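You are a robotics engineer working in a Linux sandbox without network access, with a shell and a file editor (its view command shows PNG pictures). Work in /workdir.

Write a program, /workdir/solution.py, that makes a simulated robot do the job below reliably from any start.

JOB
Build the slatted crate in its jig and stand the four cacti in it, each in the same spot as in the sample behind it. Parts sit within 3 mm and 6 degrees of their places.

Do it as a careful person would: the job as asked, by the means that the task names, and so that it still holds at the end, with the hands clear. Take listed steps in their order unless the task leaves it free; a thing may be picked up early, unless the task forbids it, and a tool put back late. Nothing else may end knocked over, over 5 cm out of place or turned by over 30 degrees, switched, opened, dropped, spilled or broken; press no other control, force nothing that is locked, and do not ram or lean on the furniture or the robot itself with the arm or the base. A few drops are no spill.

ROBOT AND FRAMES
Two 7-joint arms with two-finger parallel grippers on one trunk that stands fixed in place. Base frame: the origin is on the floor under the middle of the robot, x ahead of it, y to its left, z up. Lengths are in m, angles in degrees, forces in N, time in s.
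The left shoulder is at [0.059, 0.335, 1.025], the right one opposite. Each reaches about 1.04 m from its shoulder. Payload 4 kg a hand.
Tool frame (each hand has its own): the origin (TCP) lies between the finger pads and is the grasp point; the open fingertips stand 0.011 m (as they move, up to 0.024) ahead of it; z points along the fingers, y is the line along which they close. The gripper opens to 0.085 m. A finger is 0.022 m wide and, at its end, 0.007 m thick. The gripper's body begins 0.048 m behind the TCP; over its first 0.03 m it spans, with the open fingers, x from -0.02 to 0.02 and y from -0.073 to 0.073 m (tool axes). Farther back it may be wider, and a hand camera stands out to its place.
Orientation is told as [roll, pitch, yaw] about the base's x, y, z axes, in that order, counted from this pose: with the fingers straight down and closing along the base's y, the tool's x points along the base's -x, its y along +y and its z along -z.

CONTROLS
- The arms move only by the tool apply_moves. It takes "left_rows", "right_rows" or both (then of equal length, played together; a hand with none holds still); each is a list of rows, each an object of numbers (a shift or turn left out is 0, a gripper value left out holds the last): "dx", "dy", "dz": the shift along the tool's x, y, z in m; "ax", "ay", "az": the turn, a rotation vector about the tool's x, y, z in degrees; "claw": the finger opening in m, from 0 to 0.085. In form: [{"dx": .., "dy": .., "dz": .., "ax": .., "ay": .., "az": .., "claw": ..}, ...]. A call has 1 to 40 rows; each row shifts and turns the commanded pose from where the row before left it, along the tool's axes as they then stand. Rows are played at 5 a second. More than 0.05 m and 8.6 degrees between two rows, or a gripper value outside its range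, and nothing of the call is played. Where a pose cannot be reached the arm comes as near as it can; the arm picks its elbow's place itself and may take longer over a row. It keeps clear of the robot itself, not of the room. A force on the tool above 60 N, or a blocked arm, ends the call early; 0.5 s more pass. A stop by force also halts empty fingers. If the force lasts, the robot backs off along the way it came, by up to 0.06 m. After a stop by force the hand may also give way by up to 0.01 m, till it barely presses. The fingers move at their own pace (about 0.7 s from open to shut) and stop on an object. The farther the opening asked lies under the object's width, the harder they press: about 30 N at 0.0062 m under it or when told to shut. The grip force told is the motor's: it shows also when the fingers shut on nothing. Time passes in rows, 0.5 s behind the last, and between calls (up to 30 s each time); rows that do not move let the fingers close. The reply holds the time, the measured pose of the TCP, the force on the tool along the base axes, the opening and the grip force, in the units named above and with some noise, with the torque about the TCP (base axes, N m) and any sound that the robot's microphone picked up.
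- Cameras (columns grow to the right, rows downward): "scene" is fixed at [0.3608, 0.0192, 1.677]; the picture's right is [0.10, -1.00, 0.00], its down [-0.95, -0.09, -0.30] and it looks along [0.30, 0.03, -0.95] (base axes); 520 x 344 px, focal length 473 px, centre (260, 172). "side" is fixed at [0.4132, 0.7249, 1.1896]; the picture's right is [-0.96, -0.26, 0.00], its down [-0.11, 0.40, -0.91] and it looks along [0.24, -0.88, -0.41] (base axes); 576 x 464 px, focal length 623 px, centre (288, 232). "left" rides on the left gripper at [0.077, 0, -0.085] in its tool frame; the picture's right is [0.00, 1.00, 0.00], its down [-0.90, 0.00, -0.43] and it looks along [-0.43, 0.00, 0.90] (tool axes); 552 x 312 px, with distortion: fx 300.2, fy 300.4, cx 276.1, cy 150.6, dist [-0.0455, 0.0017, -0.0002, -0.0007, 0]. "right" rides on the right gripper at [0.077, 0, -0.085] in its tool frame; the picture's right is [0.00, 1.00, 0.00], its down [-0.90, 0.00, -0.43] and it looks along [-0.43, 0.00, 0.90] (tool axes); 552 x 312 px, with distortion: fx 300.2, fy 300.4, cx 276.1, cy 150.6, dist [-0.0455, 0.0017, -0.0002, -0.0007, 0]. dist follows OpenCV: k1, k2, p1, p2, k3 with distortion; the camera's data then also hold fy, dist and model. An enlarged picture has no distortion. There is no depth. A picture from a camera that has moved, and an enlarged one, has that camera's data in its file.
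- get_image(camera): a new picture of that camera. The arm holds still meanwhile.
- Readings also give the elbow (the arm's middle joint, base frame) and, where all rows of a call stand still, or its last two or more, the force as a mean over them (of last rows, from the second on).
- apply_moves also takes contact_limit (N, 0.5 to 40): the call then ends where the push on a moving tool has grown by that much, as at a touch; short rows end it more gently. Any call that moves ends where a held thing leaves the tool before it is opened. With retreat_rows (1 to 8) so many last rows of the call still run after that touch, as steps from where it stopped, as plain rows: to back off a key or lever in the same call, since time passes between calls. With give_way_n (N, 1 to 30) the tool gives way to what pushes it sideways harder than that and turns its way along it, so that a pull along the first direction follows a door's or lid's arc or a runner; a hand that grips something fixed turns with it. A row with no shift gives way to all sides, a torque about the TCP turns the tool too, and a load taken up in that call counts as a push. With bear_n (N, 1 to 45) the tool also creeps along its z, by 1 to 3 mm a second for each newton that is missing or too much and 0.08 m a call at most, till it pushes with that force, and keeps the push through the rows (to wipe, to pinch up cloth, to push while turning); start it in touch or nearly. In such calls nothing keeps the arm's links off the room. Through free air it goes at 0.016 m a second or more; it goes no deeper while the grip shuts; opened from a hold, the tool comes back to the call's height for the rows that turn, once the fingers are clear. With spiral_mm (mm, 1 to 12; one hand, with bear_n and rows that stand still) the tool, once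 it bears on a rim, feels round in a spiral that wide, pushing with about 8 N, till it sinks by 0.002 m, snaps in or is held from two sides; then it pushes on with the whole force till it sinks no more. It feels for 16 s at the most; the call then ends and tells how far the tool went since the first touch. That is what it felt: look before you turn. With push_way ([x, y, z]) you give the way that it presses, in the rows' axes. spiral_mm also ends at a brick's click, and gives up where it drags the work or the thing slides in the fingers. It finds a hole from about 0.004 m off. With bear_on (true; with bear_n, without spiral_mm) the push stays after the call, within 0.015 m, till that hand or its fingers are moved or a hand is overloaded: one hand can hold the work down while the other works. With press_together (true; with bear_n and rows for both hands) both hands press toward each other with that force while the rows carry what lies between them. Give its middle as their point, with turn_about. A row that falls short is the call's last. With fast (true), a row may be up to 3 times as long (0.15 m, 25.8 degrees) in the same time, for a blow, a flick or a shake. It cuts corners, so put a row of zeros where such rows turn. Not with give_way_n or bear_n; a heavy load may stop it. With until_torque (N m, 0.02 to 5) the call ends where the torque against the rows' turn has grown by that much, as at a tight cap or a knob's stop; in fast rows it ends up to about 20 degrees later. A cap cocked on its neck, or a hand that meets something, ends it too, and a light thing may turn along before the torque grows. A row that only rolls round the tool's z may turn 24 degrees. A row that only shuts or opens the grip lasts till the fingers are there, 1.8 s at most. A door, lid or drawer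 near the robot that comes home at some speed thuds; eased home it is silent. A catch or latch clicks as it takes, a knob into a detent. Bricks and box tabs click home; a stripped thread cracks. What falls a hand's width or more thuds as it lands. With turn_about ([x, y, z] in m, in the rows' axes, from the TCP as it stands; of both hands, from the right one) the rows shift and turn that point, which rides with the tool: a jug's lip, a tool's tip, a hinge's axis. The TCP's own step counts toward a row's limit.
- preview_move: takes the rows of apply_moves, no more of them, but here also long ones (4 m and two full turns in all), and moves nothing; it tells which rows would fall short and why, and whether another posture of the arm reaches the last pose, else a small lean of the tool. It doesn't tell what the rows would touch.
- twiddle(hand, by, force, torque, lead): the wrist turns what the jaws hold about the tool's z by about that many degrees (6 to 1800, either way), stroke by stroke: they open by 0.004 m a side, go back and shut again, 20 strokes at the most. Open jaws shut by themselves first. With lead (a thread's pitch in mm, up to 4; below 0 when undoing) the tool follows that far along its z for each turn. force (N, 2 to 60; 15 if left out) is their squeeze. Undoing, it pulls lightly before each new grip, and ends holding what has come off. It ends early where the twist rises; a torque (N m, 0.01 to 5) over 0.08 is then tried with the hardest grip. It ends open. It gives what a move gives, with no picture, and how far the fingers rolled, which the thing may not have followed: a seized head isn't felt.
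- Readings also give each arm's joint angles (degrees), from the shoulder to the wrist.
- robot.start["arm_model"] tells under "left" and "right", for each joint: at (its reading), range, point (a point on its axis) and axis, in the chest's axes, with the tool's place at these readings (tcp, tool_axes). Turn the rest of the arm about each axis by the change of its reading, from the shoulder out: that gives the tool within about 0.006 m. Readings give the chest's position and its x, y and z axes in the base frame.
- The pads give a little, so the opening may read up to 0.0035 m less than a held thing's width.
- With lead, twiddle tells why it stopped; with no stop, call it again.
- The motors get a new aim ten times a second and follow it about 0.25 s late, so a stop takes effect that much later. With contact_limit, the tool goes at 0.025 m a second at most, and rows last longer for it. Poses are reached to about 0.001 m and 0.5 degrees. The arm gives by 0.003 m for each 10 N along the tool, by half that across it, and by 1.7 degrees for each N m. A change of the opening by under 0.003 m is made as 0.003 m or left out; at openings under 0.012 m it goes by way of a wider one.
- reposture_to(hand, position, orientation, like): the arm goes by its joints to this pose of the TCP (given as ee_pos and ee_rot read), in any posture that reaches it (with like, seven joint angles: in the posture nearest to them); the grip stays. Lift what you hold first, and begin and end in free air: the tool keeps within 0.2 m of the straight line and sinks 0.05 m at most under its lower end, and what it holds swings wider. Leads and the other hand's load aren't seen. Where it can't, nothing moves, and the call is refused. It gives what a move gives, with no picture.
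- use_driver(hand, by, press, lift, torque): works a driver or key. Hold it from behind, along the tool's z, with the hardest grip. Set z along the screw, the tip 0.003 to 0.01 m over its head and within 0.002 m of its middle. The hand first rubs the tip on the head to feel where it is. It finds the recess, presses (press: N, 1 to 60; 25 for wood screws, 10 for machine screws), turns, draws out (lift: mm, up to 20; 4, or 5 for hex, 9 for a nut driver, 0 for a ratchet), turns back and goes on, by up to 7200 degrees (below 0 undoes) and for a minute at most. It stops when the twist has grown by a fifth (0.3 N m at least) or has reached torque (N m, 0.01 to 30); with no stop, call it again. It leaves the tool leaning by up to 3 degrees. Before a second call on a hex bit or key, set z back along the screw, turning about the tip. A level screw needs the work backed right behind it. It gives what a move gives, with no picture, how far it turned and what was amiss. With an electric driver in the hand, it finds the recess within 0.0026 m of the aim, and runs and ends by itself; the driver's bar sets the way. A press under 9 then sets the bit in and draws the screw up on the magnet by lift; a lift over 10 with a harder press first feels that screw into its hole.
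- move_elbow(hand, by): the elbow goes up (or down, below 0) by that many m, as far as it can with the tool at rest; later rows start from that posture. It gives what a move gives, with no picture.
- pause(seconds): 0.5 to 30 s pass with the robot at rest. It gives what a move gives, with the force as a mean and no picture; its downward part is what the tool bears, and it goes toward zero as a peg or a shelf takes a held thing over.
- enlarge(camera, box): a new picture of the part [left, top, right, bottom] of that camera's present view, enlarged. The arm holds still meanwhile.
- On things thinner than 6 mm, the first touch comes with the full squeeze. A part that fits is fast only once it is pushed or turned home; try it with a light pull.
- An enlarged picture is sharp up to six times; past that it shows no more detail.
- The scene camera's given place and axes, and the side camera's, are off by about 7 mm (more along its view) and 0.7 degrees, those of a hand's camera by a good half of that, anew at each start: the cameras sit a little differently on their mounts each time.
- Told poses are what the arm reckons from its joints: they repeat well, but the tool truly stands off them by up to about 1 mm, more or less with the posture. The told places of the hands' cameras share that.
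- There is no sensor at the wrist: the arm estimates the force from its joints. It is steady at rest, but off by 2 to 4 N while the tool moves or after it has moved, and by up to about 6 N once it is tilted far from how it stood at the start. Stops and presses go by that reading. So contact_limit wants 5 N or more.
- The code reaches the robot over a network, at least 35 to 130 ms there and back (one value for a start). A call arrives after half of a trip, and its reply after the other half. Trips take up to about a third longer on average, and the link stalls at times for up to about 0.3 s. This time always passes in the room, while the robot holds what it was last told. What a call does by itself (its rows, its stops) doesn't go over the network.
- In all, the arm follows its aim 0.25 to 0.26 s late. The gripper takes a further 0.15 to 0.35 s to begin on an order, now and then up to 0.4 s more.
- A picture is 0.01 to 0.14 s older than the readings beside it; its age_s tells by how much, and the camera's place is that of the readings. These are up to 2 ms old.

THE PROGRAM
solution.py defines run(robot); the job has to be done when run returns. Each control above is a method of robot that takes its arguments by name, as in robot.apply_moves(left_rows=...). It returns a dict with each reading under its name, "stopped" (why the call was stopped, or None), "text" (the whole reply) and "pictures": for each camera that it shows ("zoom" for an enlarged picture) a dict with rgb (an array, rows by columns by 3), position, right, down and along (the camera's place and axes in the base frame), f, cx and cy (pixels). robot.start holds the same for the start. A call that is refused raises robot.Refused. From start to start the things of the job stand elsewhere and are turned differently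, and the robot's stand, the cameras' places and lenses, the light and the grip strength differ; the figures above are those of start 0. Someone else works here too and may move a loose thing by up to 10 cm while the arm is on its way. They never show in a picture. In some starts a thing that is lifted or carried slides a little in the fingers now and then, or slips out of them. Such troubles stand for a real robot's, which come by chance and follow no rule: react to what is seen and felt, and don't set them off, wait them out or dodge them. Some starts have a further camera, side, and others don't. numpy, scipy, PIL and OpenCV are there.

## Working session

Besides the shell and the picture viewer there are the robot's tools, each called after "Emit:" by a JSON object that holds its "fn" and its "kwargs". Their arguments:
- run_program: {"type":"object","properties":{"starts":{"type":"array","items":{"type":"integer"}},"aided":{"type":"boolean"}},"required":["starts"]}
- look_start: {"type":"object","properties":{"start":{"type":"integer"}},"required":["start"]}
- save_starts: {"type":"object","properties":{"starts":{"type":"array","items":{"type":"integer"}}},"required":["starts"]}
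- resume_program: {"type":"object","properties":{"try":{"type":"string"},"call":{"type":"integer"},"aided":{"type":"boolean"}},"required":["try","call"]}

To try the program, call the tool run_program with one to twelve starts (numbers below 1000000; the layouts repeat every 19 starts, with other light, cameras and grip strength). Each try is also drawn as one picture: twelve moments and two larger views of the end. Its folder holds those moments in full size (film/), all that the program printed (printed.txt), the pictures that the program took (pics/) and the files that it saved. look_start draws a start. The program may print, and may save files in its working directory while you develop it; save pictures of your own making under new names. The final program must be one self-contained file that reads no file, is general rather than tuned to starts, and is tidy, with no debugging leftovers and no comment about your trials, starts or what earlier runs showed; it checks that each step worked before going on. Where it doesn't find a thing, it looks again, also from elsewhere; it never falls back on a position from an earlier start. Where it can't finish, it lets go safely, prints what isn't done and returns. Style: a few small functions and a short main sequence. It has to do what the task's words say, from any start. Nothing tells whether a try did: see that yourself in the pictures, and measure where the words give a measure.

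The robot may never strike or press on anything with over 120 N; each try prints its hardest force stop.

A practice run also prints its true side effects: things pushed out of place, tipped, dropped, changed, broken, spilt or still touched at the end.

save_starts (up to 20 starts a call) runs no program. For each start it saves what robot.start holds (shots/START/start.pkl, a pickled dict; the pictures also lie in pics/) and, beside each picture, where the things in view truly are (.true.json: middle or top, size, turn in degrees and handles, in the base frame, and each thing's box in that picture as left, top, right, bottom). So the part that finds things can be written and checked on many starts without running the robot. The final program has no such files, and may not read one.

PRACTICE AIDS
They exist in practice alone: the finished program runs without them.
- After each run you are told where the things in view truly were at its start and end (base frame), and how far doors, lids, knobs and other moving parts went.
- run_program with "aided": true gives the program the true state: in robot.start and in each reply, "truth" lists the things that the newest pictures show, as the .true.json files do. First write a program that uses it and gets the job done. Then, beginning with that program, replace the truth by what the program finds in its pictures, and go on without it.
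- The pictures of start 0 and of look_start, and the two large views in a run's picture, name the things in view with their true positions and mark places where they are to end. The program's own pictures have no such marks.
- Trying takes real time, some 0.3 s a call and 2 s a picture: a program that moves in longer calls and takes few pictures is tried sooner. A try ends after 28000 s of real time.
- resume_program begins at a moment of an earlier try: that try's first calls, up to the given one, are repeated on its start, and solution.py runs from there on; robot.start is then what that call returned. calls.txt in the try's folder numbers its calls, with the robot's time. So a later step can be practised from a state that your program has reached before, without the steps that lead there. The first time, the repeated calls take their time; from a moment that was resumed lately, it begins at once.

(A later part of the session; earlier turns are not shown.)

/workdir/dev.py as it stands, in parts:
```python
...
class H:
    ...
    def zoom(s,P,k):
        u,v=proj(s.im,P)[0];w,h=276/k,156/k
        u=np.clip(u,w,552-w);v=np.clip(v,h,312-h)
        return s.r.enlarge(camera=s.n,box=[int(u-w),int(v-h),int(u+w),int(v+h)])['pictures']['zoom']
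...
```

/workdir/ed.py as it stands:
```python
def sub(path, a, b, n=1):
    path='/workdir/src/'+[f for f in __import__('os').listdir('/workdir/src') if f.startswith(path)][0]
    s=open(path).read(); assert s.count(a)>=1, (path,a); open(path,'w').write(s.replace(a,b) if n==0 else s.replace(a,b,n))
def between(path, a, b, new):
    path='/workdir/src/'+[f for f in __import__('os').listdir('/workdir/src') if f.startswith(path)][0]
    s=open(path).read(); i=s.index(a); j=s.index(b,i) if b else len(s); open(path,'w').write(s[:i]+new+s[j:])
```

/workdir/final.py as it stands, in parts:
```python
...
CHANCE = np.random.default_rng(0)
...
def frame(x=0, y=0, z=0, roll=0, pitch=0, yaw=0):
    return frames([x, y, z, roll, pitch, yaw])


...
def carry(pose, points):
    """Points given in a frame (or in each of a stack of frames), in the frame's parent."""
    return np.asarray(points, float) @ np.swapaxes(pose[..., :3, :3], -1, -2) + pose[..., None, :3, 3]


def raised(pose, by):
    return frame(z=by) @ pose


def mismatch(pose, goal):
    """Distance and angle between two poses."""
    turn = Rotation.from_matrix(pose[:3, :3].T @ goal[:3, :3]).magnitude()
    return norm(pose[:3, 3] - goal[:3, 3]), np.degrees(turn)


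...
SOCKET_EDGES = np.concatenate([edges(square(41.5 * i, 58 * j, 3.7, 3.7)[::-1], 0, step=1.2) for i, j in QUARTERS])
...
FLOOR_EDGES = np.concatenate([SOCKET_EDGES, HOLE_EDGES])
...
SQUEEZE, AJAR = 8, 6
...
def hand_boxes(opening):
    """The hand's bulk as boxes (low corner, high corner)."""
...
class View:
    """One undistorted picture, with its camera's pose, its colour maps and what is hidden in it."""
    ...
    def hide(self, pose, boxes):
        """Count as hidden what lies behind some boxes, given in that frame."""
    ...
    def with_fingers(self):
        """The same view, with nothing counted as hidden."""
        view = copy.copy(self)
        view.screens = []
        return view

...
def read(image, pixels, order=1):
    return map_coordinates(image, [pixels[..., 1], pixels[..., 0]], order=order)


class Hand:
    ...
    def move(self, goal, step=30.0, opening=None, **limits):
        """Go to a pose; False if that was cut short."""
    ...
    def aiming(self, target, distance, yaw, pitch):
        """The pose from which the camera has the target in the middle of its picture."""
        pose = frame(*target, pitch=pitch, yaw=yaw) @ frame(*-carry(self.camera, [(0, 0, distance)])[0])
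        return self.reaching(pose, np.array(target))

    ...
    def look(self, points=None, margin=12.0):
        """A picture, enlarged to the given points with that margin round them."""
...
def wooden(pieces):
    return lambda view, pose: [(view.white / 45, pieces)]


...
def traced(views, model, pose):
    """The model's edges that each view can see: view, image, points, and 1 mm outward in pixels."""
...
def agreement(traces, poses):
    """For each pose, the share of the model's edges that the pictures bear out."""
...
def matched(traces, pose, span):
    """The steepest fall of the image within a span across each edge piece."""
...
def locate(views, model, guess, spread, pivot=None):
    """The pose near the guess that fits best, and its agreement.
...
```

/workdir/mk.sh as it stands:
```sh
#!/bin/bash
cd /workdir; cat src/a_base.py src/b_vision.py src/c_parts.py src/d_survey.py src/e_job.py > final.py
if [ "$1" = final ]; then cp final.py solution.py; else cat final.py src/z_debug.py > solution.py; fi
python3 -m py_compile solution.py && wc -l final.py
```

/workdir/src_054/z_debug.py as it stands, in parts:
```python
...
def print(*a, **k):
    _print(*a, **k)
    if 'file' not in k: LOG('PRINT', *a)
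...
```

Emit:
{"fn": "run_program", "kwargs": {"starts": [56,57,58,59,60,61,62,63,64,65,66,67], "aided": true}}

```text
start 56: the program ran to its end; ended at 1186 s after 752 calls; force stops 0; side effects: none; picture: runs/055_start56/film.png
truly, at the start (base frame, m): slatted crate side middle [0.727, -0.185, 0.769], turned -90.0 degrees; slatted crate side middle [0.775, -0.185, 0.769], turned -90.0 degrees; eared end slat middle [0.626, 0.231, 0.744], turned -90.0 degrees; eared end slat middle [0.626, 0.195, 0.744], turned -90.0 degrees; eared end slat middle [0.626, 0.159, 0.744], turned -90.0 degrees; eared end slat middle [0.74, 0.231, 0.744], turned -90.0 degrees; eared end slat middle [0.74, 0.195, 0.744], turned -90.0 degrees; eared end slat middle [0.74, 0.159, 0.744], turned -90.0 degrees; big potted barrel cactus middle [0.592, -0.002, 0.76], turned 48.0 degrees; big potted cluster cactus middle [0.536, 0.066, 0.77], turned -166.0 degrees; big potted saguaro cactus middle [0.564, -0.233, 0.777], turned 81.0 degrees; big potted column cactus middle [0.679, -0.159, 0.772], turned 120.0 degrees; crate floor middle [0.678, 0.01, 0.742], turned -90.0 degrees; dresser shelf middle [0.601, 0.385, 0.748], turned -90.0 degrees; dresser cornice middle [0.537, 0.4, 0.739], turned -90.0 degrees; dresser shelf middle [0.659, 0.385, 0.748], turned -90.0 degrees
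truly, at the end (base frame, m): slatted crate side middle [0.635, 0.011, 0.773], turned 90.0 degrees; slatted crate side middle [0.723, 0.011, 0.773], turned -90.0 degrees; eared end slat middle [0.679, -0.047, 0.795], turned -90.0 degrees; eared end slat middle [0.679, -0.048, 0.776], turned -90.0 degrees; eared end slat middle [0.679, -0.048, 0.757], turned -90.0 degrees; eared end slat middle [0.679, 0.069, 0.795], turned -90.0 degrees; eared end slat middle [0.679, 0.068, 0.776], turned -90.0 degrees; eared end slat middle [0.678, 0.069, 0.757], turned -90.0 degrees; big potted barrel cactus middle [0.661, 0.035, 0.769], turned 38.0 degrees; big potted cluster cactus middle [0.661, -0.012, 0.779], turned 179.0 degrees; big potted saguaro cactus middle [0.697, 0.033, 0.786], turned 1.0 degrees; big potted column cactus middle [0.695, -0.013, 0.781], turned 106.0 degrees; dresser cornice middle [0.537, 0.4, 0.739], turned -90.0 degrees; dresser shelf middle [0.601, 0.385, 0.748], turned -90.0 degrees; dresser shelf middle [0.659, 0.385, 0.748], turned -90.0 degrees; plate rack middle [0.74, 0.385, 0.787], turned -90.0 degrees

start 57: the program ran to its end; ended at 1441 s after 897 calls; force stops 0; side effects: none; picture: runs/055_start57/film.png
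truly, at the start (base frame, m): slatted crate side middle [0.726, -0.185, 0.769], turned -90.0 degrees; slatted crate side middle [0.774, -0.185, 0.769], turned -90.0 degrees; eared end slat middle [0.626, 0.231, 0.744], turned -90.0 degrees; eared end slat middle [0.626, 0.195, 0.744], turned -90.0 degrees; eared end slat middle [0.626, 0.159, 0.744], turned -90.0 degrees; eared end slat middle [0.74, 0.231, 0.744], turned -90.0 degrees; eared end slat middle [0.74, 0.195, 0.744], turned -90.0 degrees; eared end slat middle [0.74, 0.159, 0.744], turned -90.0 degrees; big potted barrel cactus middle [0.558, -0.084, 0.76], turned -106.0 degrees; big potted cluster cactus middle [0.678, -0.165, 0.77], turned 129.0 degrees; big potted saguaro cactus middle [0.88, -0.152, 0.777], turned -108.0 degrees; big potted column cactus middle [0.685, -0.226, 0.772], turned 46.0 degrees; dresser cornice middle [0.537, 0.4, 0.739], turned -90.0 degrees; dresser shelf middle [0.601, 0.385, 0.748], turned -90.0 degrees; dresser shelf middle [0.659, 0.385, 0.748], turned -90.0 degrees; plate rack middle [0.74, 0.385, 0.787], turned -90.0 degrees
truly, at the end (base frame, m): slatted crate side middle [0.635, 0.009, 0.773], turned 90.0 degrees; slatted crate side middle [0.723, 0.009, 0.774], turned -90.0 degrees; eared end slat middle [0.679, -0.049, 0.796], turned -90.0 degrees; eared end slat middle [0.679, -0.049, 0.777], turned -90.0 degrees; eared end slat middle [0.678, -0.049, 0.758], turned -90.0 degrees; eared end slat middle [0.679, 0.067, 0.796], turned -90.0 degrees; eared end slat middle [0.679, 0.067, 0.777], turned -90.0 degrees; eared end slat middle [0.679, 0.067, 0.758], turned -90.0 degrees; big potted barrel cactus middle [0.66, 0.032, 0.769], turned -86.0 degrees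; big potted cluster cactus middle [0.662, -0.014, 0.779], turned 143.0 degrees; big potted saguaro cactus middle [0.697, 0.032, 0.786], turned 153.0 degrees; big potted column cactus middle [0.697, -0.014, 0.781], turned 59.0 degrees; dresser cornice middle [0.537, 0.4, 0.739], turned -90.0 degrees; dresser shelf middle [0.601, 0.385, 0.748], turned -90.0 degrees; dresser shelf middle [0.659, 0.385, 0.748], turned -90.0 degrees; plate rack middle [0.74, 0.385, 0.787], turned -90.0 degrees
end slat: it slipped out of the fingers
end slat: it slipped out of the fingers
end slat: it slipped out of the fingers

start 58: the program ran to its end; ended at 1342 s after 808 calls; force stops 0; side effects: none; picture: runs/055_start58/film.png
truly, at the start (base frame, m): slatted crate side middle [0.726, -0.285, 0.769], turned -90.0 degrees; slatted crate side middle [0.774, -0.285, 0.769], turned -90.0 degrees; eared end slat middle [0.626, 0.131, 0.744], turned -90.0 degrees; eared end slat middle [0.626, 0.095, 0.744], turned -90.0 degrees; eared end slat middle [0.626, 0.059, 0.744], turned -90.0 degrees; eared end slat middle [0.74, 0.131, 0.744], turned -90.0 degrees; eared end slat middle [0.74, 0.095, 0.744], turned -90.0 degrees; eared end slat middle [0.74, 0.059, 0.744], turned -90.0 degrees; big potted barrel cactus middle [0.543, -0.144, 0.76], turned -61.0 degrees; big potted cluster cactus middle [0.539, -0.093, 0.77], turned -15.0 degrees; big potted saguaro cactus middle [0.892, -0.32, 0.777], turned -150.0 degrees; big potted column cactus middle [0.525, -0.022, 0.772], turned 58.0 degrees; dresser cornice middle [0.537, 0.3, 0.739], turned -90.0 degrees; dresser shelf middle [0.601, 0.285, 0.748], turned -90.0 degrees; dresser shelf middle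 [0.659, 0.285, 0.748], turned -90.0 degrees; plate rack middle [0.74, 0.285, 0.787], turned -90.0 degrees
truly, at the end (base frame, m): slatted crate side middle [0.634, -0.091, 0.773], turned 90.0 degrees; slatted crate side middle [0.722, -0.091, 0.773], turned -90.0 degrees; eared end slat middle [0.678, -0.149, 0.795], turned -90.0 degrees; eared end slat middle [0.678, -0.149, 0.776], turned -90.0 degrees; eared end slat middle [0.678, -0.149, 0.757], turned -90.0 degrees; eared end slat middle [0.678, -0.033, 0.795], turned -90.0 degrees; eared end slat middle [0.678, -0.033, 0.776], turned -90.0 degrees; eared end slat middle [0.678, -0.033, 0.757], turned -90.0 degrees; big potted barrel cactus middle [0.66, -0.069, 0.769], turned -65.0 degrees; big potted cluster cactus middle [0.661, -0.115, 0.779], turned 2.0 degrees; big potted saguaro cactus middle [0.695, -0.068, 0.786], turned 152.0 degrees; big potted column cactus middle [0.694, -0.113, 0.781], turned 64.0 degrees; dresser cornice middle [0.537, 0.3, 0.739], turned -90.0 degrees; dresser shelf middle [0.601, 0.285, 0.748], turned -90.0 degrees; dresser base middle [0.668, 0.475, 0.765], turned -90.0 degrees; dresser shelf middle [0.659, 0.285, 0.748], turned -90.0 degrees

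start 59: the program ran to its end; ended at 2107 s after 1236 calls; force stops 0; side effects: crate slat on the floor; picture: runs/055_start59/film.png
truly, at the start (base frame, m): slatted crate side middle [0.726, -0.185, 0.769], turned -90.0 degrees; slatted crate side middle [0.774, -0.185, 0.769], turned -90.0 degrees; eared end slat middle [0.626, 0.231, 0.744], turned -90.0 degrees; eared end slat middle [0.626, 0.195, 0.744], turned -90.0 degrees; eared end slat middle [0.626, 0.159, 0.744], turned -90.0 degrees; eared end slat middle [0.74, 0.231, 0.744], turned -90.0 degrees; eared end slat middle [0.74, 0.195, 0.744], turned -90.0 degrees; eared end slat middle [0.74, 0.159, 0.744], turned -90.0 degrees; big potted barrel cactus middle [0.522, -0.072, 0.76], turned -165.0 degrees; big potted cluster cactus middle [0.744, 0.125, 0.77], turned -147.0 degrees; big potted saguaro cactus middle [0.869, -0.12, 0.777], turned -65.0 degrees; big potted column cactus middle [0.623, -0.227, 0.772], turned 62.0 degrees; dresser cornice middle [0.537, 0.4, 0.739], turned -90.0 degrees; dresser shelf middle [0.601, 0.385, 0.748], turned -90.0 degrees; dresser shelf middle [0.659, 0.385, 0.748], turned -90.0 degrees; plate rack middle [0.74, 0.385, 0.787], turned -90.0 degrees
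truly, at the end (base frame, m): slatted crate side middle [0.635, 0.01, 0.773], turned 90.0 degrees; slatted crate side middle [0.723, 0.01, 0.773], turned -90.0 degrees; eared end slat middle [0.622, -0.51, 0.001], turned 13.0 degrees; eared end slat middle [0.679, -0.047, 0.776], turned -90.0 degrees; eared end slat middle [0.679, -0.047, 0.757], turned -90.0 degrees; eared end slat middle [0.74, 0.231, 0.744], turned -90.0 degrees; eared end slat middle [0.679, 0.068, 0.776], turned -90.0 degrees; eared end slat middle [0.679, 0.068, 0.757], turned -90.0 degrees; big potted barrel cactus middle [0.522, -0.072, 0.76], turned -165.0 degrees; big potted cluster cactus middle [0.529, 0.031, 0.77], turned -152.0 degrees; big potted saguaro cactus middle [0.869, -0.12, 0.777], turned -65.0 degrees; big potted column cactus middle [0.625, -0.231, 0.772], turned 64.0 degrees; dresser cornice middle [0.537, 0.4, 0.739], turned -90.0 degrees; dresser shelf middle [0.601, 0.385, 0.748], turned -90.0 degrees; dresser shelf middle [0.659, 0.385, 0.748], turned -90.0 degrees; plate rack middle [0.74, 0.385, 0.787], turned -90.0 degrees
end slat: it slipped out of the fingers
end slat: it slipped out of the fingers
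end slat: the fingers did not get hold of it
end slat: the hands cannot be brought together
end slat: it slipped out of the fingers
end slat: it is not where it was seen
end slat: the fingers did not get hold of it
end slat: it slipped out of the fingers
end slat: it slipped out of the fingers
end slat: it is not where it was seen
end slat: it is not where it was seen
end slat: it is not where it was seen
Stopped, as the end slat could not be put in its place. Not done: end slat, end slat, barrel cactus, column cactus, cluster cactus, saguaro cactus.

start 60: the program ran to its end; ended at 1271 s after 801 calls; force stops 0; side effects: none; picture: runs/055_start60/film.png
truly, at the start (base frame, m): slatted crate side middle [0.726, -0.135, 0.769], turned -90.0 degrees; slatted crate side middle [0.774, -0.135, 0.769], turned -90.0 degrees; eared end slat middle [0.626, 0.281, 0.744], turned -90.0 degrees; eared end slat middle [0.626, 0.245, 0.744], turned -90.0 degrees; eared end slat middle [0.626, 0.209, 0.744], turned -90.0 degrees; eared end slat middle [0.74, 0.281, 0.744], turned -90.0 degrees; eared end slat middle [0.74, 0.245, 0.744], turned -90.0 degrees; eared end slat middle [0.74, 0.209, 0.744], turned -90.0 degrees; big potted barrel cactus middle [0.529, -0.147, 0.76], turned -141.0 degrees; big potted cluster cactus middle [0.644, -0.049, 0.77], turned -152.0 degrees; big potted saguaro cactus middle [0.528, 0.031, 0.777], turned -56.0 degrees; big potted column cactus middle [0.521, 0.161, 0.772], turned -138.0 degrees; dresser cornice middle [0.537, 0.45, 0.739], turned -90.0 degrees; dresser shelf middle [0.601, 0.435, 0.748], turned -90.0 degrees; dresser shelf middle [0.659, 0.435, 0.748], turned -90.0 degrees; crate floor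 middle [0.678, 0.06, 0.742], turned -90.0 degrees
truly, at the end (base frame, m): slatted crate side middle [0.634, 0.06, 0.773], turned 90.0 degrees; slatted crate side middle [0.722, 0.06, 0.773], turned -90.0 degrees; eared end slat middle [0.678, 0.002, 0.795], turned -91.0 degrees; eared end slat middle [0.678, 0.002, 0.776], turned -91.0 degrees; eared end slat middle [0.677, 0.002, 0.757], turned -91.0 degrees; eared end slat middle [0.679, 0.118, 0.795], turned -91.0 degrees; eared end slat middle [0.679, 0.118, 0.776], turned -90.0 degrees; eared end slat middle [0.678, 0.118, 0.757], turned -91.0 degrees; big potted barrel cactus middle [0.66, 0.083, 0.769], turned -123.0 degrees; big potted cluster cactus middle [0.659, 0.038, 0.779], turned -92.0 degrees; big potted saguaro cactus middle [0.695, 0.082, 0.786], turned -32.0 degrees; big potted column cactus middle [0.695, 0.037, 0.781], turned -111.0 degrees; dresser cornice middle [0.537, 0.45, 0.739], turned -90.0 degrees; dresser shelf middle [0.601, 0.435, 0.748], turned -90.0 degrees; dresser shelf middle [0.659, 0.435, 0.748], turned -90.0 degrees; plate rack middle [0.74, 0.435, 0.787], turned -90.0 degrees

start 61: the program ran to its end; ended at 1243 s after 773 calls; force stops 0; side effects: none; picture: runs/055_start61/film.png
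truly, at the start (base frame, m): slatted crate side middle [0.726, -0.235, 0.769], turned -90.0 degrees; slatted crate side middle [0.774, -0.235, 0.769], turned -90.0 degrees; eared end slat middle [0.626, 0.181, 0.744], turned -90.0 degrees; eared end slat middle [0.626, 0.145, 0.744], turned -90.0 degrees; eared end slat middle [0.626, 0.109, 0.744], turned -90.0 degrees; eared end slat middle [0.74, 0.181, 0.744], turned -90.0 degrees; eared end slat middle [0.74, 0.145, 0.744], turned -90.0 degrees; eared end slat middle [0.74, 0.109, 0.744], turned -90.0 degrees; big potted barrel cactus middle [0.639, -0.251, 0.76], turned -42.0 degrees; big potted cluster cactus middle [0.559, -0.261, 0.77], turned 113.0 degrees; big potted saguaro cactus middle [0.588, -0.169, 0.777], turned -29.0 degrees; big potted column cactus middle [0.914, -0.162, 0.772], turned -148.0 degrees; dresser cornice middle [0.537, 0.35, 0.739], turned -90.0 degrees; dresser shelf middle [0.601, 0.335, 0.748], turned -90.0 degrees; dresser shelf middle [0.659, 0.335, 0.748], turned -90.0 degrees; crate floor middle [0.678, -0.04, 0.742], turned -90.0 degrees
truly, at the end (base frame, m): slatted crate side middle [0.634, -0.041, 0.773], turned 90.0 degrees; slatted crate side middle [0.722, -0.041, 0.773], turned -90.0 degrees; eared end slat middle [0.678, -0.099, 0.795], turned -90.0 degrees; eared end slat middle [0.678, -0.099, 0.776], turned -90.0 degrees; eared end slat middle [0.679, -0.099, 0.757], turned -90.0 degrees; eared end slat middle [0.678, 0.017, 0.795], turned -90.0 degrees; eared end slat middle [0.678, 0.017, 0.776], turned -90.0 degrees; eared end slat middle [0.679, 0.017, 0.757], turned -90.0 degrees; big potted barrel cactus middle [0.661, -0.018, 0.769], turned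 -75.0 degrees; big potted cluster cactus middle [0.661, -0.064, 0.779], turned 136.0 degrees; big potted saguaro cactus middle [0.695, -0.019, 0.786], turned -4.0 degrees; big potted column cactus middle [0.696, -0.065, 0.781], turned 176.0 degrees; dresser cornice middle [0.537, 0.35, 0.739], turned -90.0 degrees; dresser shelf middle [0.601, 0.335, 0.748], turned -90.0 degrees; dresser shelf middle [0.659, 0.335, 0.748], turned -90.0 degrees; dresser base middle [0.668, 0.525, 0.765], turned -90.0 degrees

start 62: the program ran to its end; ended at 1277 s after 815 calls; force stops 0; side effects: none; picture: runs/055_start62/film.png
truly, at the start (base frame, m): slatted crate side middle [0.726, -0.135, 0.769], turned -90.0 degrees; slatted crate side middle [0.774, -0.135, 0.769], turned -90.0 degrees; eared end slat middle [0.626, 0.281, 0.744], turned -90.0 degrees; eared end slat middle [0.626, 0.245, 0.744], turned -90.0 degrees; eared end slat middle [0.626, 0.209, 0.744], turned -90.0 degrees; eared end slat middle [0.74, 0.281, 0.744], turned -90.0 degrees; eared end slat middle [0.74, 0.245, 0.744], turned -90.0 degrees; eared end slat middle [0.74, 0.209, 0.744], turned -90.0 degrees; big potted barrel cactus middle [0.599, -0.036, 0.76], turned -99.0 degrees; big potted cluster cactus middle [0.542, -0.222, 0.77], turned -105.0 degrees; big potted saguaro cactus middle [0.536, -0.162, 0.777], turned -160.0 degrees; big potted column cactus middle [0.611, 0.174, 0.772], turned 138.0 degrees; crate floor middle [0.678, 0.06, 0.742], turned -90.0 degrees; dresser shelf middle [0.601, 0.435, 0.748], turned -90.0 degrees; dresser cornice middle [0.537, 0.45, 0.739], turned -90.0 degrees; dresser shelf middle [0.659, 0.435, 0.748], turned -90.0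 degrees
truly, at the end (base frame, m): slatted crate side middle [0.635, 0.059, 0.773], turned 90.0 degrees; slatted crate side middle [0.723, 0.059, 0.773], turned -90.0 degrees; eared end slat middle [0.68, 0.001, 0.796], turned -90.0 degrees; eared end slat middle [0.679, 0.001, 0.777], turned -90.0 degrees; eared end slat middle [0.679, 0.001, 0.758], turned -90.0 degrees; eared end slat middle [0.68, 0.117, 0.796], turned -90.0 degrees; eared end slat middle [0.679, 0.117, 0.777], turned -90.0 degrees; eared end slat middle [0.679, 0.117, 0.758], turned -90.0 degrees; big potted barrel cactus middle [0.661, 0.082, 0.769], turned -113.0 degrees; big potted cluster cactus middle [0.661, 0.036, 0.779], turned -53.0 degrees; big potted saguaro cactus middle [0.697, 0.082, 0.786], turned -177.0 degrees; big potted column cactus middle [0.697, 0.037, 0.781], turned 120.0 degrees; dresser cornice middle [0.537, 0.45, 0.739], turned -90.0 degrees; dresser shelf middle [0.601, 0.435, 0.748], turned -90.0 degrees; dresser shelf middle [0.659, 0.435, 0.748], turned -90.0 degrees; plate rack middle [0.74, 0.435, 0.787], turned -90.0 degrees

start 63: the program ran to its end; ended at 84 s after 46 calls; force stops 0; side effects: none; picture: runs/055_start63/film.png
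truly, at the start (base frame, m): slatted crate side middle [0.726, -0.235, 0.769], turned -90.0 degrees; slatted crate side middle [0.774, -0.235, 0.769], turned -90.0 degrees; eared end slat middle [0.626, 0.181, 0.744], turned -90.0 degrees; eared end slat middle [0.626, 0.145, 0.744], turned -90.0 degrees; eared end slat middle [0.626, 0.109, 0.744], turned -90.0 degrees; eared end slat middle [0.74, 0.181, 0.744], turned -90.0 degrees; eared end slat middle [0.74, 0.145, 0.744], turned -90.0 degrees; eared end slat middle [0.74, 0.109, 0.744], turned -90.0 degrees; big potted barrel cactus middle [0.761, -0.087, 0.76], turned -64.0 degrees; big potted cluster cactus middle [0.625, -0.25, 0.77], turned 29.0 degrees; big potted saguaro cactus middle [0.507, -0.221, 0.777], turned 47.0 degrees; big potted column cactus middle [0.567, -0.017, 0.772], turned -119.0 degrees; dresser shelf middle [0.601, 0.335, 0.748], turned -90.0 degrees; dresser cornice middle [0.537, 0.35, 0.739], turned -90.0 degrees; dresser shelf middle [0.659, 0.335, 0.748], turned -90.0 degrees; plate rack middle [0.74, 0.335, 0.787], turned -90.0 degrees
truly, at the end (base frame, m): slatted crate side middle [0.726, -0.235, 0.769], turned -90.0 degrees; slatted crate side middle [0.774, -0.235, 0.769], turned -90.0 degrees; eared end slat middle [0.626, 0.181, 0.744], turned -90.0 degrees; eared end slat middle [0.626, 0.145, 0.744], turned -90.0 degrees; eared end slat middle [0.626, 0.109, 0.744], turned -90.0 degrees; eared end slat middle [0.74, 0.181, 0.744], turned -90.0 degrees; eared end slat middle [0.74, 0.145, 0.744], turned -90.0 degrees; eared end slat middle [0.74, 0.109, 0.744], turned -90.0 degrees; big potted barrel cactus middle [0.761, -0.087, 0.76], turned -64.0 degrees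; big potted cluster cactus middle [0.625, -0.25, 0.77], turned 29.0 degrees; big potted saguaro cactus middle [0.507, -0.221, 0.777], turned 47.0 degrees; big potted column cactus middle [0.567, -0.017, 0.772], turned -119.0 degrees; dresser cornice middle [0.537, 0.35, 0.739], turned -90.0 degrees; dresser shelf middle [0.601, 0.335, 0.748], turned -90.0 degrees; dresser shelf middle [0.659, 0.335, 0.748], turned -90.0 degrees; dresser base middle [0.668, 0.525, 0.765], turned -90.0 degrees
Stopped, as the crate's floor cannot be made out. Not done: the whole job.

start 64: the program ran to its end; ended at 1454 s after 892 calls; force stops 0; side effects: none; picture: runs/055_start64/film.png
truly, at the start (base frame, m): slatted crate side middle [0.726, -0.235, 0.769], turned -90.0 degrees; slatted crate side middle [0.774, -0.235, 0.769], turned -90.0 degrees; eared end slat middle [0.626, 0.181, 0.744], turned -90.0 degrees; eared end slat middle [0.626, 0.145, 0.744], turned -90.0 degrees; eared end slat middle [0.626, 0.109, 0.744], turned -90.0 degrees; eared end slat middle [0.74, 0.181, 0.744], turned -90.0 degrees; eared end slat middle [0.74, 0.145, 0.744], turned -90.0 degrees; eared end slat middle [0.74, 0.109, 0.744], turned -90.0 degrees; big potted barrel cactus middle [0.529, -0.092, 0.76], turned 3.0 degrees; big potted cluster cactus middle [0.653, -0.175, 0.77], turned -149.0 degrees; big potted saguaro cactus middle [0.519, -0.031, 0.777], turned -167.0 degrees; big potted column cactus middle [0.566, 0.031, 0.772], turned -39.0 degrees; dresser shelf middle [0.601, 0.335, 0.748], turned -90.0 degrees; dresser cornice middle [0.537, 0.35, 0.739], turned -90.0 degrees; dresser shelf middle [0.659, 0.335, 0.748], turned -90.0 degrees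; plate rack middle [0.74, 0.335, 0.787], turned -90.0 degrees
truly, at the end (base frame, m): slatted crate side middle [0.634, -0.041, 0.773], turned 90.0 degrees; slatted crate side middle [0.723, -0.041, 0.773], turned -90.0 degrees; eared end slat middle [0.679, -0.099, 0.795], turned -90.0 degrees; eared end slat middle [0.679, -0.099, 0.776], turned -90.0 degrees; eared end slat middle [0.679, -0.099, 0.757], turned -90.0 degrees; eared end slat middle [0.679, 0.017, 0.795], turned -90.0 degrees; eared end slat middle [0.678, 0.017, 0.776], turned -90.0 degrees; eared end slat middle [0.679, 0.017, 0.757], turned -91.0 degrees; big potted barrel cactus middle [0.661, -0.018, 0.769], turned -22.0 degrees; big potted cluster cactus middle [0.661, -0.063, 0.779], turned -122.0 degrees; big potted saguaro cactus middle [0.696, -0.019, 0.786], turned 180.0 degrees; big potted column cactus middle [0.696, -0.064, 0.781], turned -58.0 degrees; dresser cornice middle [0.537, 0.35, 0.739], turned -90.0 degrees; dresser shelf middle [0.601, 0.335, 0.748], turned -90.0 degrees; dresser shelf middle [0.659, 0.335, 0.748], turned -90.0 degrees; dresser base middle [0.668, 0.525, 0.765], turned -90.0 degrees
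end slat: it slipped out of the fingers
end slat: it slipped out of the fingers
end slat: it slipped out of the fingers

start 65: the program ran to its end; ended at 1565 s after 940 calls; force stops 0; side effects: none; picture: runs/055_start65/film.png
truly, at the start (base frame, m): slatted crate side middle [0.726, -0.185, 0.769], turned -90.0 degrees; slatted crate side middle [0.774, -0.185, 0.769], turned -90.0 degrees; eared end slat middle [0.626, 0.231, 0.744], turned -90.0 degrees; eared end slat middle [0.626, 0.195, 0.744], turned -90.0 degrees; eared end slat middle [0.626, 0.159, 0.744], turned -90.0 degrees; eared end slat middle [0.74, 0.231, 0.744], turned -90.0 degrees; eared end slat middle [0.74, 0.195, 0.744], turned -90.0 degrees; eared end slat middle [0.74, 0.159, 0.744], turned -90.0 degrees; big potted barrel cactus middle [0.635, -0.131, 0.76], turned -179.0 degrees; big potted cluster cactus middle [0.617, 0.126, 0.77], turned -68.0 degrees; big potted saguaro cactus middle [0.533, 0.009, 0.777], turned 163.0 degrees; big potted column cactus middle [0.572, -0.192, 0.772], turned 77.0 degrees; dresser cornice middle [0.537, 0.4, 0.739], turned -90.0 degrees; dresser shelf middle [0.601, 0.385, 0.748], turned -90.0 degrees; dresser shelf middle [0.659, 0.385, 0.748], turned -90.0 degrees; crate floor middle [0.678, 0.01, 0.742], turned -90.0 degrees
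truly, at the end (base frame, m): slatted crate side middle [0.635, 0.01, 0.773], turned 90.0 degrees; slatted crate side middle [0.723, 0.01, 0.773], turned -90.0 degrees; eared end slat middle [0.679, -0.048, 0.795], turned -90.0 degrees; eared end slat middle [0.679, -0.048, 0.776], turned -90.0 degrees; eared end slat middle [0.679, -0.048, 0.757], turned -90.0 degrees; eared end slat middle [0.679, 0.068, 0.795], turned -90.0 degrees; eared end slat middle [0.679, 0.068, 0.776], turned -90.0 degrees; eared end slat middle [0.679, 0.068, 0.757], turned -90.0 degrees; big potted barrel cactus middle [0.662, 0.033, 0.769], turned -169.0 degrees; big potted cluster cactus middle [0.661, -0.012, 0.779], turned -96.0 degrees; big potted saguaro cactus middle [0.697, 0.032, 0.786], turned 147.0 degrees; big potted column cactus middle [0.697, -0.013, 0.781], turned 69.0 degrees; dresser cornice middle [0.537, 0.4, 0.739], turned -90.0 degrees; dresser shelf middle [0.601, 0.385, 0.748], turned -90.0 degrees; dresser shelf middle [0.659, 0.385, 0.748], turned -90.0 degrees; plate rack middle [0.74, 0.385, 0.787], turned -90.0 degrees

start 66: the program ran to its end; ended at 1283 s after 779 calls; force stops 0; side effects: none; picture: runs/055_start66/film.png
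truly, at the start (base frame, m): slatted crate side middle [0.726, -0.235, 0.769], turned -90.0 degrees; slatted crate side middle [0.774, -0.235, 0.769], turned -90.0 degrees; eared end slat middle [0.626, 0.181, 0.744], turned -90.0 degrees; eared end slat middle [0.626, 0.145, 0.744], turned -90.0 degrees; eared end slat middle [0.626, 0.109, 0.744], turned -90.0 degrees; eared end slat middle [0.74, 0.181, 0.744], turned -90.0 degrees; eared end slat middle [0.74, 0.145, 0.744], turned -90.0 degrees; eared end slat middle [0.74, 0.109, 0.744], turned -90.0 degrees; big potted barrel cactus middle [0.584, -0.305, 0.76], turned -123.0 degrees; big potted cluster cactus middle [0.571, -0.186, 0.77], turned -105.0 degrees; big potted saguaro cactus middle [0.814, -0.275, 0.777], turned -178.0 degrees; big potted column cactus middle [0.547, 0.017, 0.772], turned -18.0 degrees; dresser shelf middle [0.601, 0.335, 0.748], turned -90.0 degrees; dresser cornice middle [0.537, 0.35, 0.739], turned -90.0 degrees; dresser shelf middle [0.659, 0.335, 0.748], turned -90.0 degrees; plate rack middle [0.74, 0.335, 0.787], turned -90.0 degrees
truly, at the end (base frame, m): slatted crate side middle [0.634, -0.041, 0.773], turned 90.0 degrees; slatted crate side middle [0.723, -0.041, 0.773], turned -90.0 degrees; eared end slat middle [0.678, -0.099, 0.795], turned -90.0 degrees; eared end slat middle [0.679, -0.099, 0.776], turned -90.0 degrees; eared end slat middle [0.679, -0.099, 0.757], turned -90.0 degrees; eared end slat middle [0.679, 0.017, 0.795], turned -90.0 degrees; eared end slat middle [0.679, 0.017, 0.776], turned -90.0 degrees; eared end slat middle [0.679, 0.017, 0.757], turned -90.0 degrees; big potted barrel cactus middle [0.661, -0.018, 0.769], turned -135.0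 degrees; big potted cluster cactus middle [0.662, -0.064, 0.779], turned -113.0 degrees; big potted saguaro cactus middle [0.696, -0.017, 0.786], turned -176.0 degrees; big potted column cactus middle [0.696, -0.064, 0.781], turned -21.0 degrees; dresser cornice middle [0.537, 0.35, 0.739], turned -90.0 degrees; dresser shelf middle [0.601, 0.335, 0.748], turned -90.0 degrees; dresser shelf middle [0.659, 0.335, 0.748], turned -90.0 degrees; dresser base middle [0.668, 0.525, 0.765], turned -90.0 degrees

start 67: the program ran to its end; ended at 1209 s after 750 calls; force stops 0; side effects: none; picture: runs/055_start67/film.png
truly, at the start (base frame, m): slatted crate side middle [0.726, -0.185, 0.769], turned -90.0 degrees; slatted crate side middle [0.774, -0.185, 0.769], turned -90.0 degrees; eared end slat middle [0.626, 0.231, 0.744], turned -90.0 degrees; eared end slat middle [0.626, 0.195, 0.744], turned -90.0 degrees; eared end slat middle [0.626, 0.159, 0.744], turned -90.0 degrees; eared end slat middle [0.74, 0.231, 0.744], turned -90.0 degrees; eared end slat middle [0.74, 0.195, 0.744], turned -90.0 degrees; eared end slat middle [0.74, 0.159, 0.744], turned -90.0 degrees; big potted barrel cactus middle [0.575, -0.066, 0.76], turned 19.0 degrees; big potted cluster cactus middle [0.818, -0.238, 0.77], turned 112.0 degrees; big potted saguaro cactus middle [0.654, -0.152, 0.777], turned 90.0 degrees; big potted column cactus middle [0.549, 0.038, 0.772], turned 141.0 degrees; dresser cornice middle [0.537, 0.4, 0.739], turned -90.0 degrees; dresser shelf middle [0.601, 0.385, 0.748], turned -90.0 degrees; dresser shelf middle [0.659, 0.385, 0.748], turned -90.0 degrees; plate rack middle [0.74, 0.385, 0.787], turned -90.0 degrees
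truly, at the end (base frame, m): slatted crate side middle [0.635, 0.01, 0.773], turned 90.0 degrees; slatted crate side middle [0.723, 0.009, 0.773], turned -90.0 degrees; eared end slat middle [0.679, -0.049, 0.795], turned -90.0 degrees; eared end slat middle [0.679, -0.049, 0.776], turned -90.0 degrees; eared end slat middle [0.679, -0.049, 0.757], turned -91.0 degrees; eared end slat middle [0.679, 0.067, 0.795], turned -91.0 degrees; eared end slat middle [0.679, 0.067, 0.776], turned -90.0 degrees; eared end slat middle [0.679, 0.067, 0.757], turned -91.0 degrees; big potted barrel cactus middle [0.662, 0.032, 0.769], turned 47.0 degrees; big potted cluster cactus middle [0.662, -0.014, 0.779], turned 121.0 degrees; big potted saguaro cactus middle [0.697, 0.033, 0.786], turned -177.0 degrees; big potted column cactus middle [0.695, -0.014, 0.781], turned 152.0 degrees; dresser cornice middle [0.537, 0.4, 0.739], turned -90.0 degrees; dresser shelf middle [0.601, 0.385, 0.748], turned -90.0 degrees; dresser shelf middle [0.659, 0.385, 0.748], turned -90.0 degrees; plate rack middle [0.74, 0.385, 0.787], turned -90.0 degrees
```

```bash
cd /workdir && cut -c1-160 runs/055_start63/log.txt | head; ls runs/055_start63/pics | grep zoom.png | tr '\n' ' '; python3 - <<'E'
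import cv2, numpy as np, os
d='/workdir/runs/055_start63/pics/'
fs=sorted([f for f in os.listdir(d) if f.endswith('zoom.png')], key=lambda f:int(f.split('_')[0]))
ims=[cv2.resize(cv2.imread(d+f),(500,284)) for f in fs]
while len(ims)%3: ims.append(ims[0]*0)
cv2.imwrite('v/a.png',np.vstack([np.hstack(ims[r*3:r*3+3]) for r in range(len(ims)//3)]))
E
```

```text
   17 find_fixture [674. -46. 730.   0.   0.   0.] 0.7862781316945047
   42 calibrate [677.7 -41.2 747.8  -0.   -0.   -0.3]
   52   #31 repos l  [ 449.5  359.9 1043.6] F [0.3, 1.0, -1.0] w 6.0 g 0.0   
   74 PRINT Stopped, as the crate's floor cannot be made out. Not done: the whole job.
   84   #46 repos r  [ 450.  -359.8 1044.5] F [-1.1, -0.7, 1.7] w 7.2 g 0.0   
   84 END []
   84 real time 39
014_zoom.png 017_zoom.png 023_zoom.png 027_zoom.png 031_zoom.png 035_zoom.png 043_zoom.png 047_zoom.png 051_zoom.png 055_zoom.png 
```

View /workdir/v/a.png

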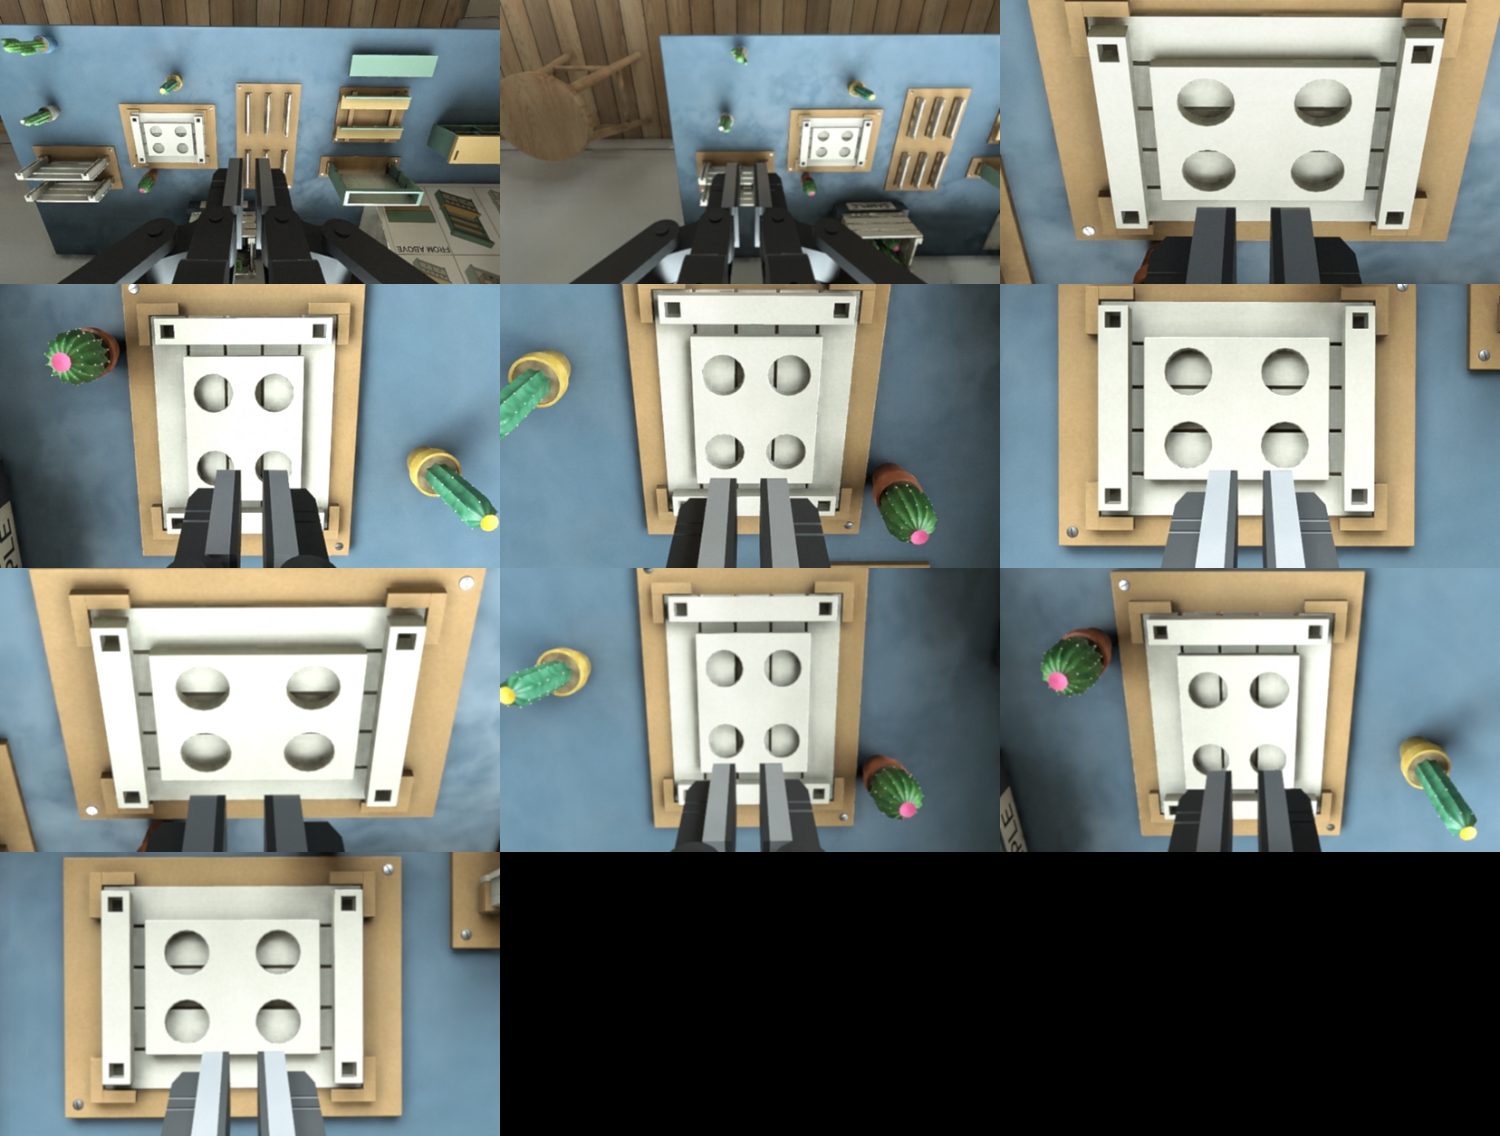

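```bash
cd /workdir && cat > t91.py <<'E'
import pickle, sys, glob, json, os, numpy as np
from multiprocessing import Pool
exec(open('final.py').read())
np.set_printoptions(precision=2, suppress=True, linewidth=200)
CAM=pickle.loads(pickle.load(open('runs/053_start210/rec.pkl','rb'))['states'][754])['hands'][0]['camera']
Y0={0:10,1:-90,2:10,3:60,4:-40,5:60,6:-40,7:-40,8:10,9:-40,10:10,11:-40,12:10,13:60,14:10,15:10,16:60,17:10,18:10}
def load(f):
    j=json.load(open(f)); j['rgb']=cv2.imread(f[:-5]+'.png')[...,::-1]
    v=View(j,np.eye(4),[]); v.hide(v.told@inv(CAM),hand_boxes(6)); return v
def one(d):
    n=int(d.split('start')[1]); crate=frame(678,Y0[n%19],748)
    fs=sorted(glob.glob(d+'/pics/*zoom.json'), key=lambda f:int(os.path.basename(f).split('_')[0]))[2:10]; out=[]
    for f in fs:
        v=load(f); floor=wooden(FLOOR_EDGES)
        p,_=locate([v],floor,crate,[22,22,0,0,0,6]); p,s=locate([v],floor,p,[4,4,14,1,1,1])
        sock=agreement(list(traced([v],wooden(SOCKET_EDGES),p)),p[None])[0]
        out.append((s,sock,mismatch(p,crate)[0]))
    return d,np.array(out)
if __name__=='__main__':
    ds=sorted(glob.glob('runs/04[78]_*')+glob.glob('runs/05[35]_*')+glob.glob('runs/04[01]_*')+glob.glob('runs/03[349]_*'))
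    with Pool(os.cpu_count()) as p: R=p.map(one,ds)
    R=[r for r in R if len(r[1])==8]
    for d,o in sorted(R,key=lambda r:r[1][:,0].min())[:8]: print(d,o[:,0],o[:,1].min(),o[:,2].max())
    print(len(R), np.percentile([o[:,0].min() for d,o in R],[0,10,25,50,90]))
E
nproc; time python3 t91.py
```

```text
2
runs/040_start33 [0.41 0.   0.38 0.4  0.   0.32 0.34 0.  ] 0.0 11.210507873063646
runs/055_start63 [0.97 0.98 0.99 0.99 0.35 0.38 0.98 0.99] 0.18527582919958865 16.91171157665031
runs/055_start58 [0.44 0.99 0.99 0.99 0.99 0.96 0.94 0.99] 0.21507375264905162 14.344913769555026
runs/047_start49 [0.56 0.99 0.99 0.99 0.97 0.92 0.86 0.99] 0.4429761748952964 14.1906244918244
runs/039_start27 [0.98 0.99 0.98 0.68 0.98 0.81 0.97 0.99] 0.4238872331442292 13.434917062931783
runs/034_start27 [0.98 0.99 0.99 0.99 0.98 0.78 0.95 0.99] 0.6538160141200235 12.0591805658191
runs/041_start40 [0.97 0.98 0.97 0.99 0.96 0.82 0.86 0.99] 0.6552417702870826 9.728882211832335
runs/039_start110 [0.96 0.84 0.91 0.99 0.97 0.99 0.96 0.99] 0.7038391431172689 8.958223237108239
49 [0.   0.76 0.86 0.92 0.96]
real	0m49.042s
user	1m25.122s
sys	0m0.353s
```

```bash
cd /workdir && python3 - <<'E'
from ed import *
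between('d','''    for yaw, pitch, distance in ((0, -12, 290)''','''    if len(matches) < 3:''','''    for yaw, pitch, distance in ((0, -12, 290), (90, 10, 260), (270, 0, 270), (180, 25, 250),
                                 (135, 15, 300), (45, 0, 310), (0, 0, 250)):
        hand.move(hand.aiming(crate[:3, 3], distance, yaw * hand.side, pitch), opening=AJAR)
        view = hand.look(carry(crate, FLOOR_EDGES[:, 0]), 20)
        tips[view.with_fingers()] = hand.pose
        for height in (0, -10, 10, -20, 20):
            pose, _ = locate([view], floor, raised(crate, height), [24, 24, 0, 0, 0, 6])
            pose, score = locate([view], floor, pose, [4, 4, 14, 1, 1, 1])
            if score > 0.72:
                matches += matched(traced([view], floor, pose), pose, 0.7)
                break
        if len(matches) == 4:
            break
''')
E
./mk.sh; python3 - <<'E'
s=open('/workdir/t91.py').read()
s=s.replace('''        p,_=locate([v],floor,crate,[22,22,0,0,0,6]); p,s=locate([v],floor,p,[4,4,14,1,1,1])
''','''        S=[]
        for h in (0,-10,10,-20,20):
            p,_=locate([v],floor,raised(crate@frame(*CHANCE.uniform(-6,6,2)),h),[24,24,0,0,0,6]); p,s=locate([v],floor,p,[4,4,14,1,1,1]); S.append(s)
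            if s>0.93: break
        if len(S)>1: print(d[5:],os.path.basename(f)[:3],np.array(S))
''').replace("+glob.glob('runs/04[01]_*')","+glob.glob('runs/041_*')")
open('/workdir/t91.py','w').write(s)
E
time python3 t91.py
```

```text
1633 final.py
033_start22 021 [0.9  0.9  0.48 0.91 0.38]
033_start22 025 [0.86 0.86 0.86 0.86 0.42]
033_start24 021 [0.87 0.87 0.87 0.87 0.51]
033_start24 025 [0.87 0.87 0.87 0.87 0.42]
033_start25 043 [0.93 0.93 0.93 0.93 0.92]
034_start27 038 [0.78 0.78 0.78 0.25 0.78]
041_start40 046 [0.82 0.82 0.82 0.82 0.82]
041_start40 050 [0.86 0.86 0.85 0.77 0.51]
047_start45 028 [0.92 0.92 0.93 0.92 0.34]
047_start45 032 [0.93 0.93 0.6  0.92 0.38]
047_start46 046 [0.91 0.91 0.91 0.33 0.37]
047_start46 050 [0.87 0.87 0.87 0.89 0.88]
047_start47 028 [0.88 0.87 0.87 0.88 0.87]
047_start47 032 [0.91 0.91 0.91 0.38 0.91]
048_start214 028 [0.89 0.89 0.89 0.89 0.89]
048_start214 047 [0.91 0.91 0.91 0.32 0.42]
048_start214 051 [0.91 0.91 0.91 0.59 0.91]
048_start216 050 [0.92 0.92 0.34 0.92 0.48]
048_start218 027 [0.93 0.93 0.92 0.92 0.78]
048_start218 031 [0.9 0.9 0.9 0.9 0.4]
055_start62 047 [0.85 0.85 0.85 0.71 0.85]
055_start63 043 [0.32 0.96]
055_start63 047 [0.4  0.99]
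055_start65 050 [0.92 0.92 0.92 0.92 0.92]
034_start28 043 [0.91 0.91 0.91 0.91 0.54]
039_start110 029 [0.84 0.84 0.84 0.84 0.39]
039_start110 033 [0.91 0.91 0.91 0.91 0.9 ]
039_start27 028 [0.67 0.99]
039_start27 046 [0.81 0.81 0.81 0.41 0.81]
039_start33 031 [0.93 0.93 0.93 0.93 0.44]
039_start33 047 [0.92 0.91 0.92 0.92 0.37]
039_start37 027 [0.91 0.91 0.91 0.91 0.58]
039_start37 031 [0.85 0.85 0.85 0.85 0.85]
047_start49 024 [0.72 0.98]
047_start49 046 [0.9  0.9  0.9  0.91 0.9 ]
047_start49 050 [0.86 0.86 0.86 0.86 0.35]
048_start210 047 [0.84 0.86 0.84 0.84 0.84]
048_start210 051 [0.87 0.87 0.87 0.87 0.87]
048_start212 051 [0.92 0.91 0.91 0.92 0.92]
053_start210 046 [0.85 0.85 0.85 0.48 0.32]
053_start210 050 [0.87 0.87 0.87 0.87 0.55]
053_start50 031 [0.92 0.92 0.57 0.92 0.52]
053_start53 046 [0.93 0.92 0.93 0.93 0.37]
053_start53 050 [0.87 0.87 0.87 0.87 0.87]
055_start56 048 [0.93 0.93 0.92 0.92 0.38]
055_start57 027 [0.87 0.87 0.87 0.87 0.34]
055_start57 031 [0.91 0.92 0.4  0.92 0.31]
055_start58 024 [0.37 0.99]
055_start58 032 [0.64 0.99]
055_start61 046 [0.9  0.9  0.9  0.31 0.9 ]
runs/055_start57 [0.98 0.34 0.31 0.99 0.98 0.99 0.96 0.99] 0.4682442877027724 23.364673261902805
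runs/053_start210 [0.99 0.99 0.99 0.99 0.98 0.32 0.55 0.99] 0.20702142464487175 13.652678184505902
runs/047_start45 [0.97 0.34 0.38 0.99 0.97 0.96 0.97 0.99] 0.5364393203977554 13.859566493483053
runs/047_start49 [0.98 0.99 0.99 0.99 0.97 0.9  0.35 0.99] 0.5199710032978996 14.180298593369914
runs/039_start33 [0.98 0.99 0.44 0.99 0.98 0.37 0.98 0.99] 0.24783463111290566 7.544014225838289
runs/047_start46 [0.98 0.99 0.99 0.99 0.99 0.37 0.88 0.99] 0.11294314735814144 11.679442519840732
runs/053_start53 [0.96 0.99 0.98 0.99 0.97 0.37 0.87 0.99] 0.19630504661882428 12.461736907002134
runs/055_start56 [0.97 0.99 0.99 0.99 0.97 0.38 0.98 0.99] 0.5461375309870793 4.927969520748036
48 [0.31 0.37 0.42 0.91 0.96]
real	1m6.469s
user	2m9.824s
sys	0m0.271s
```

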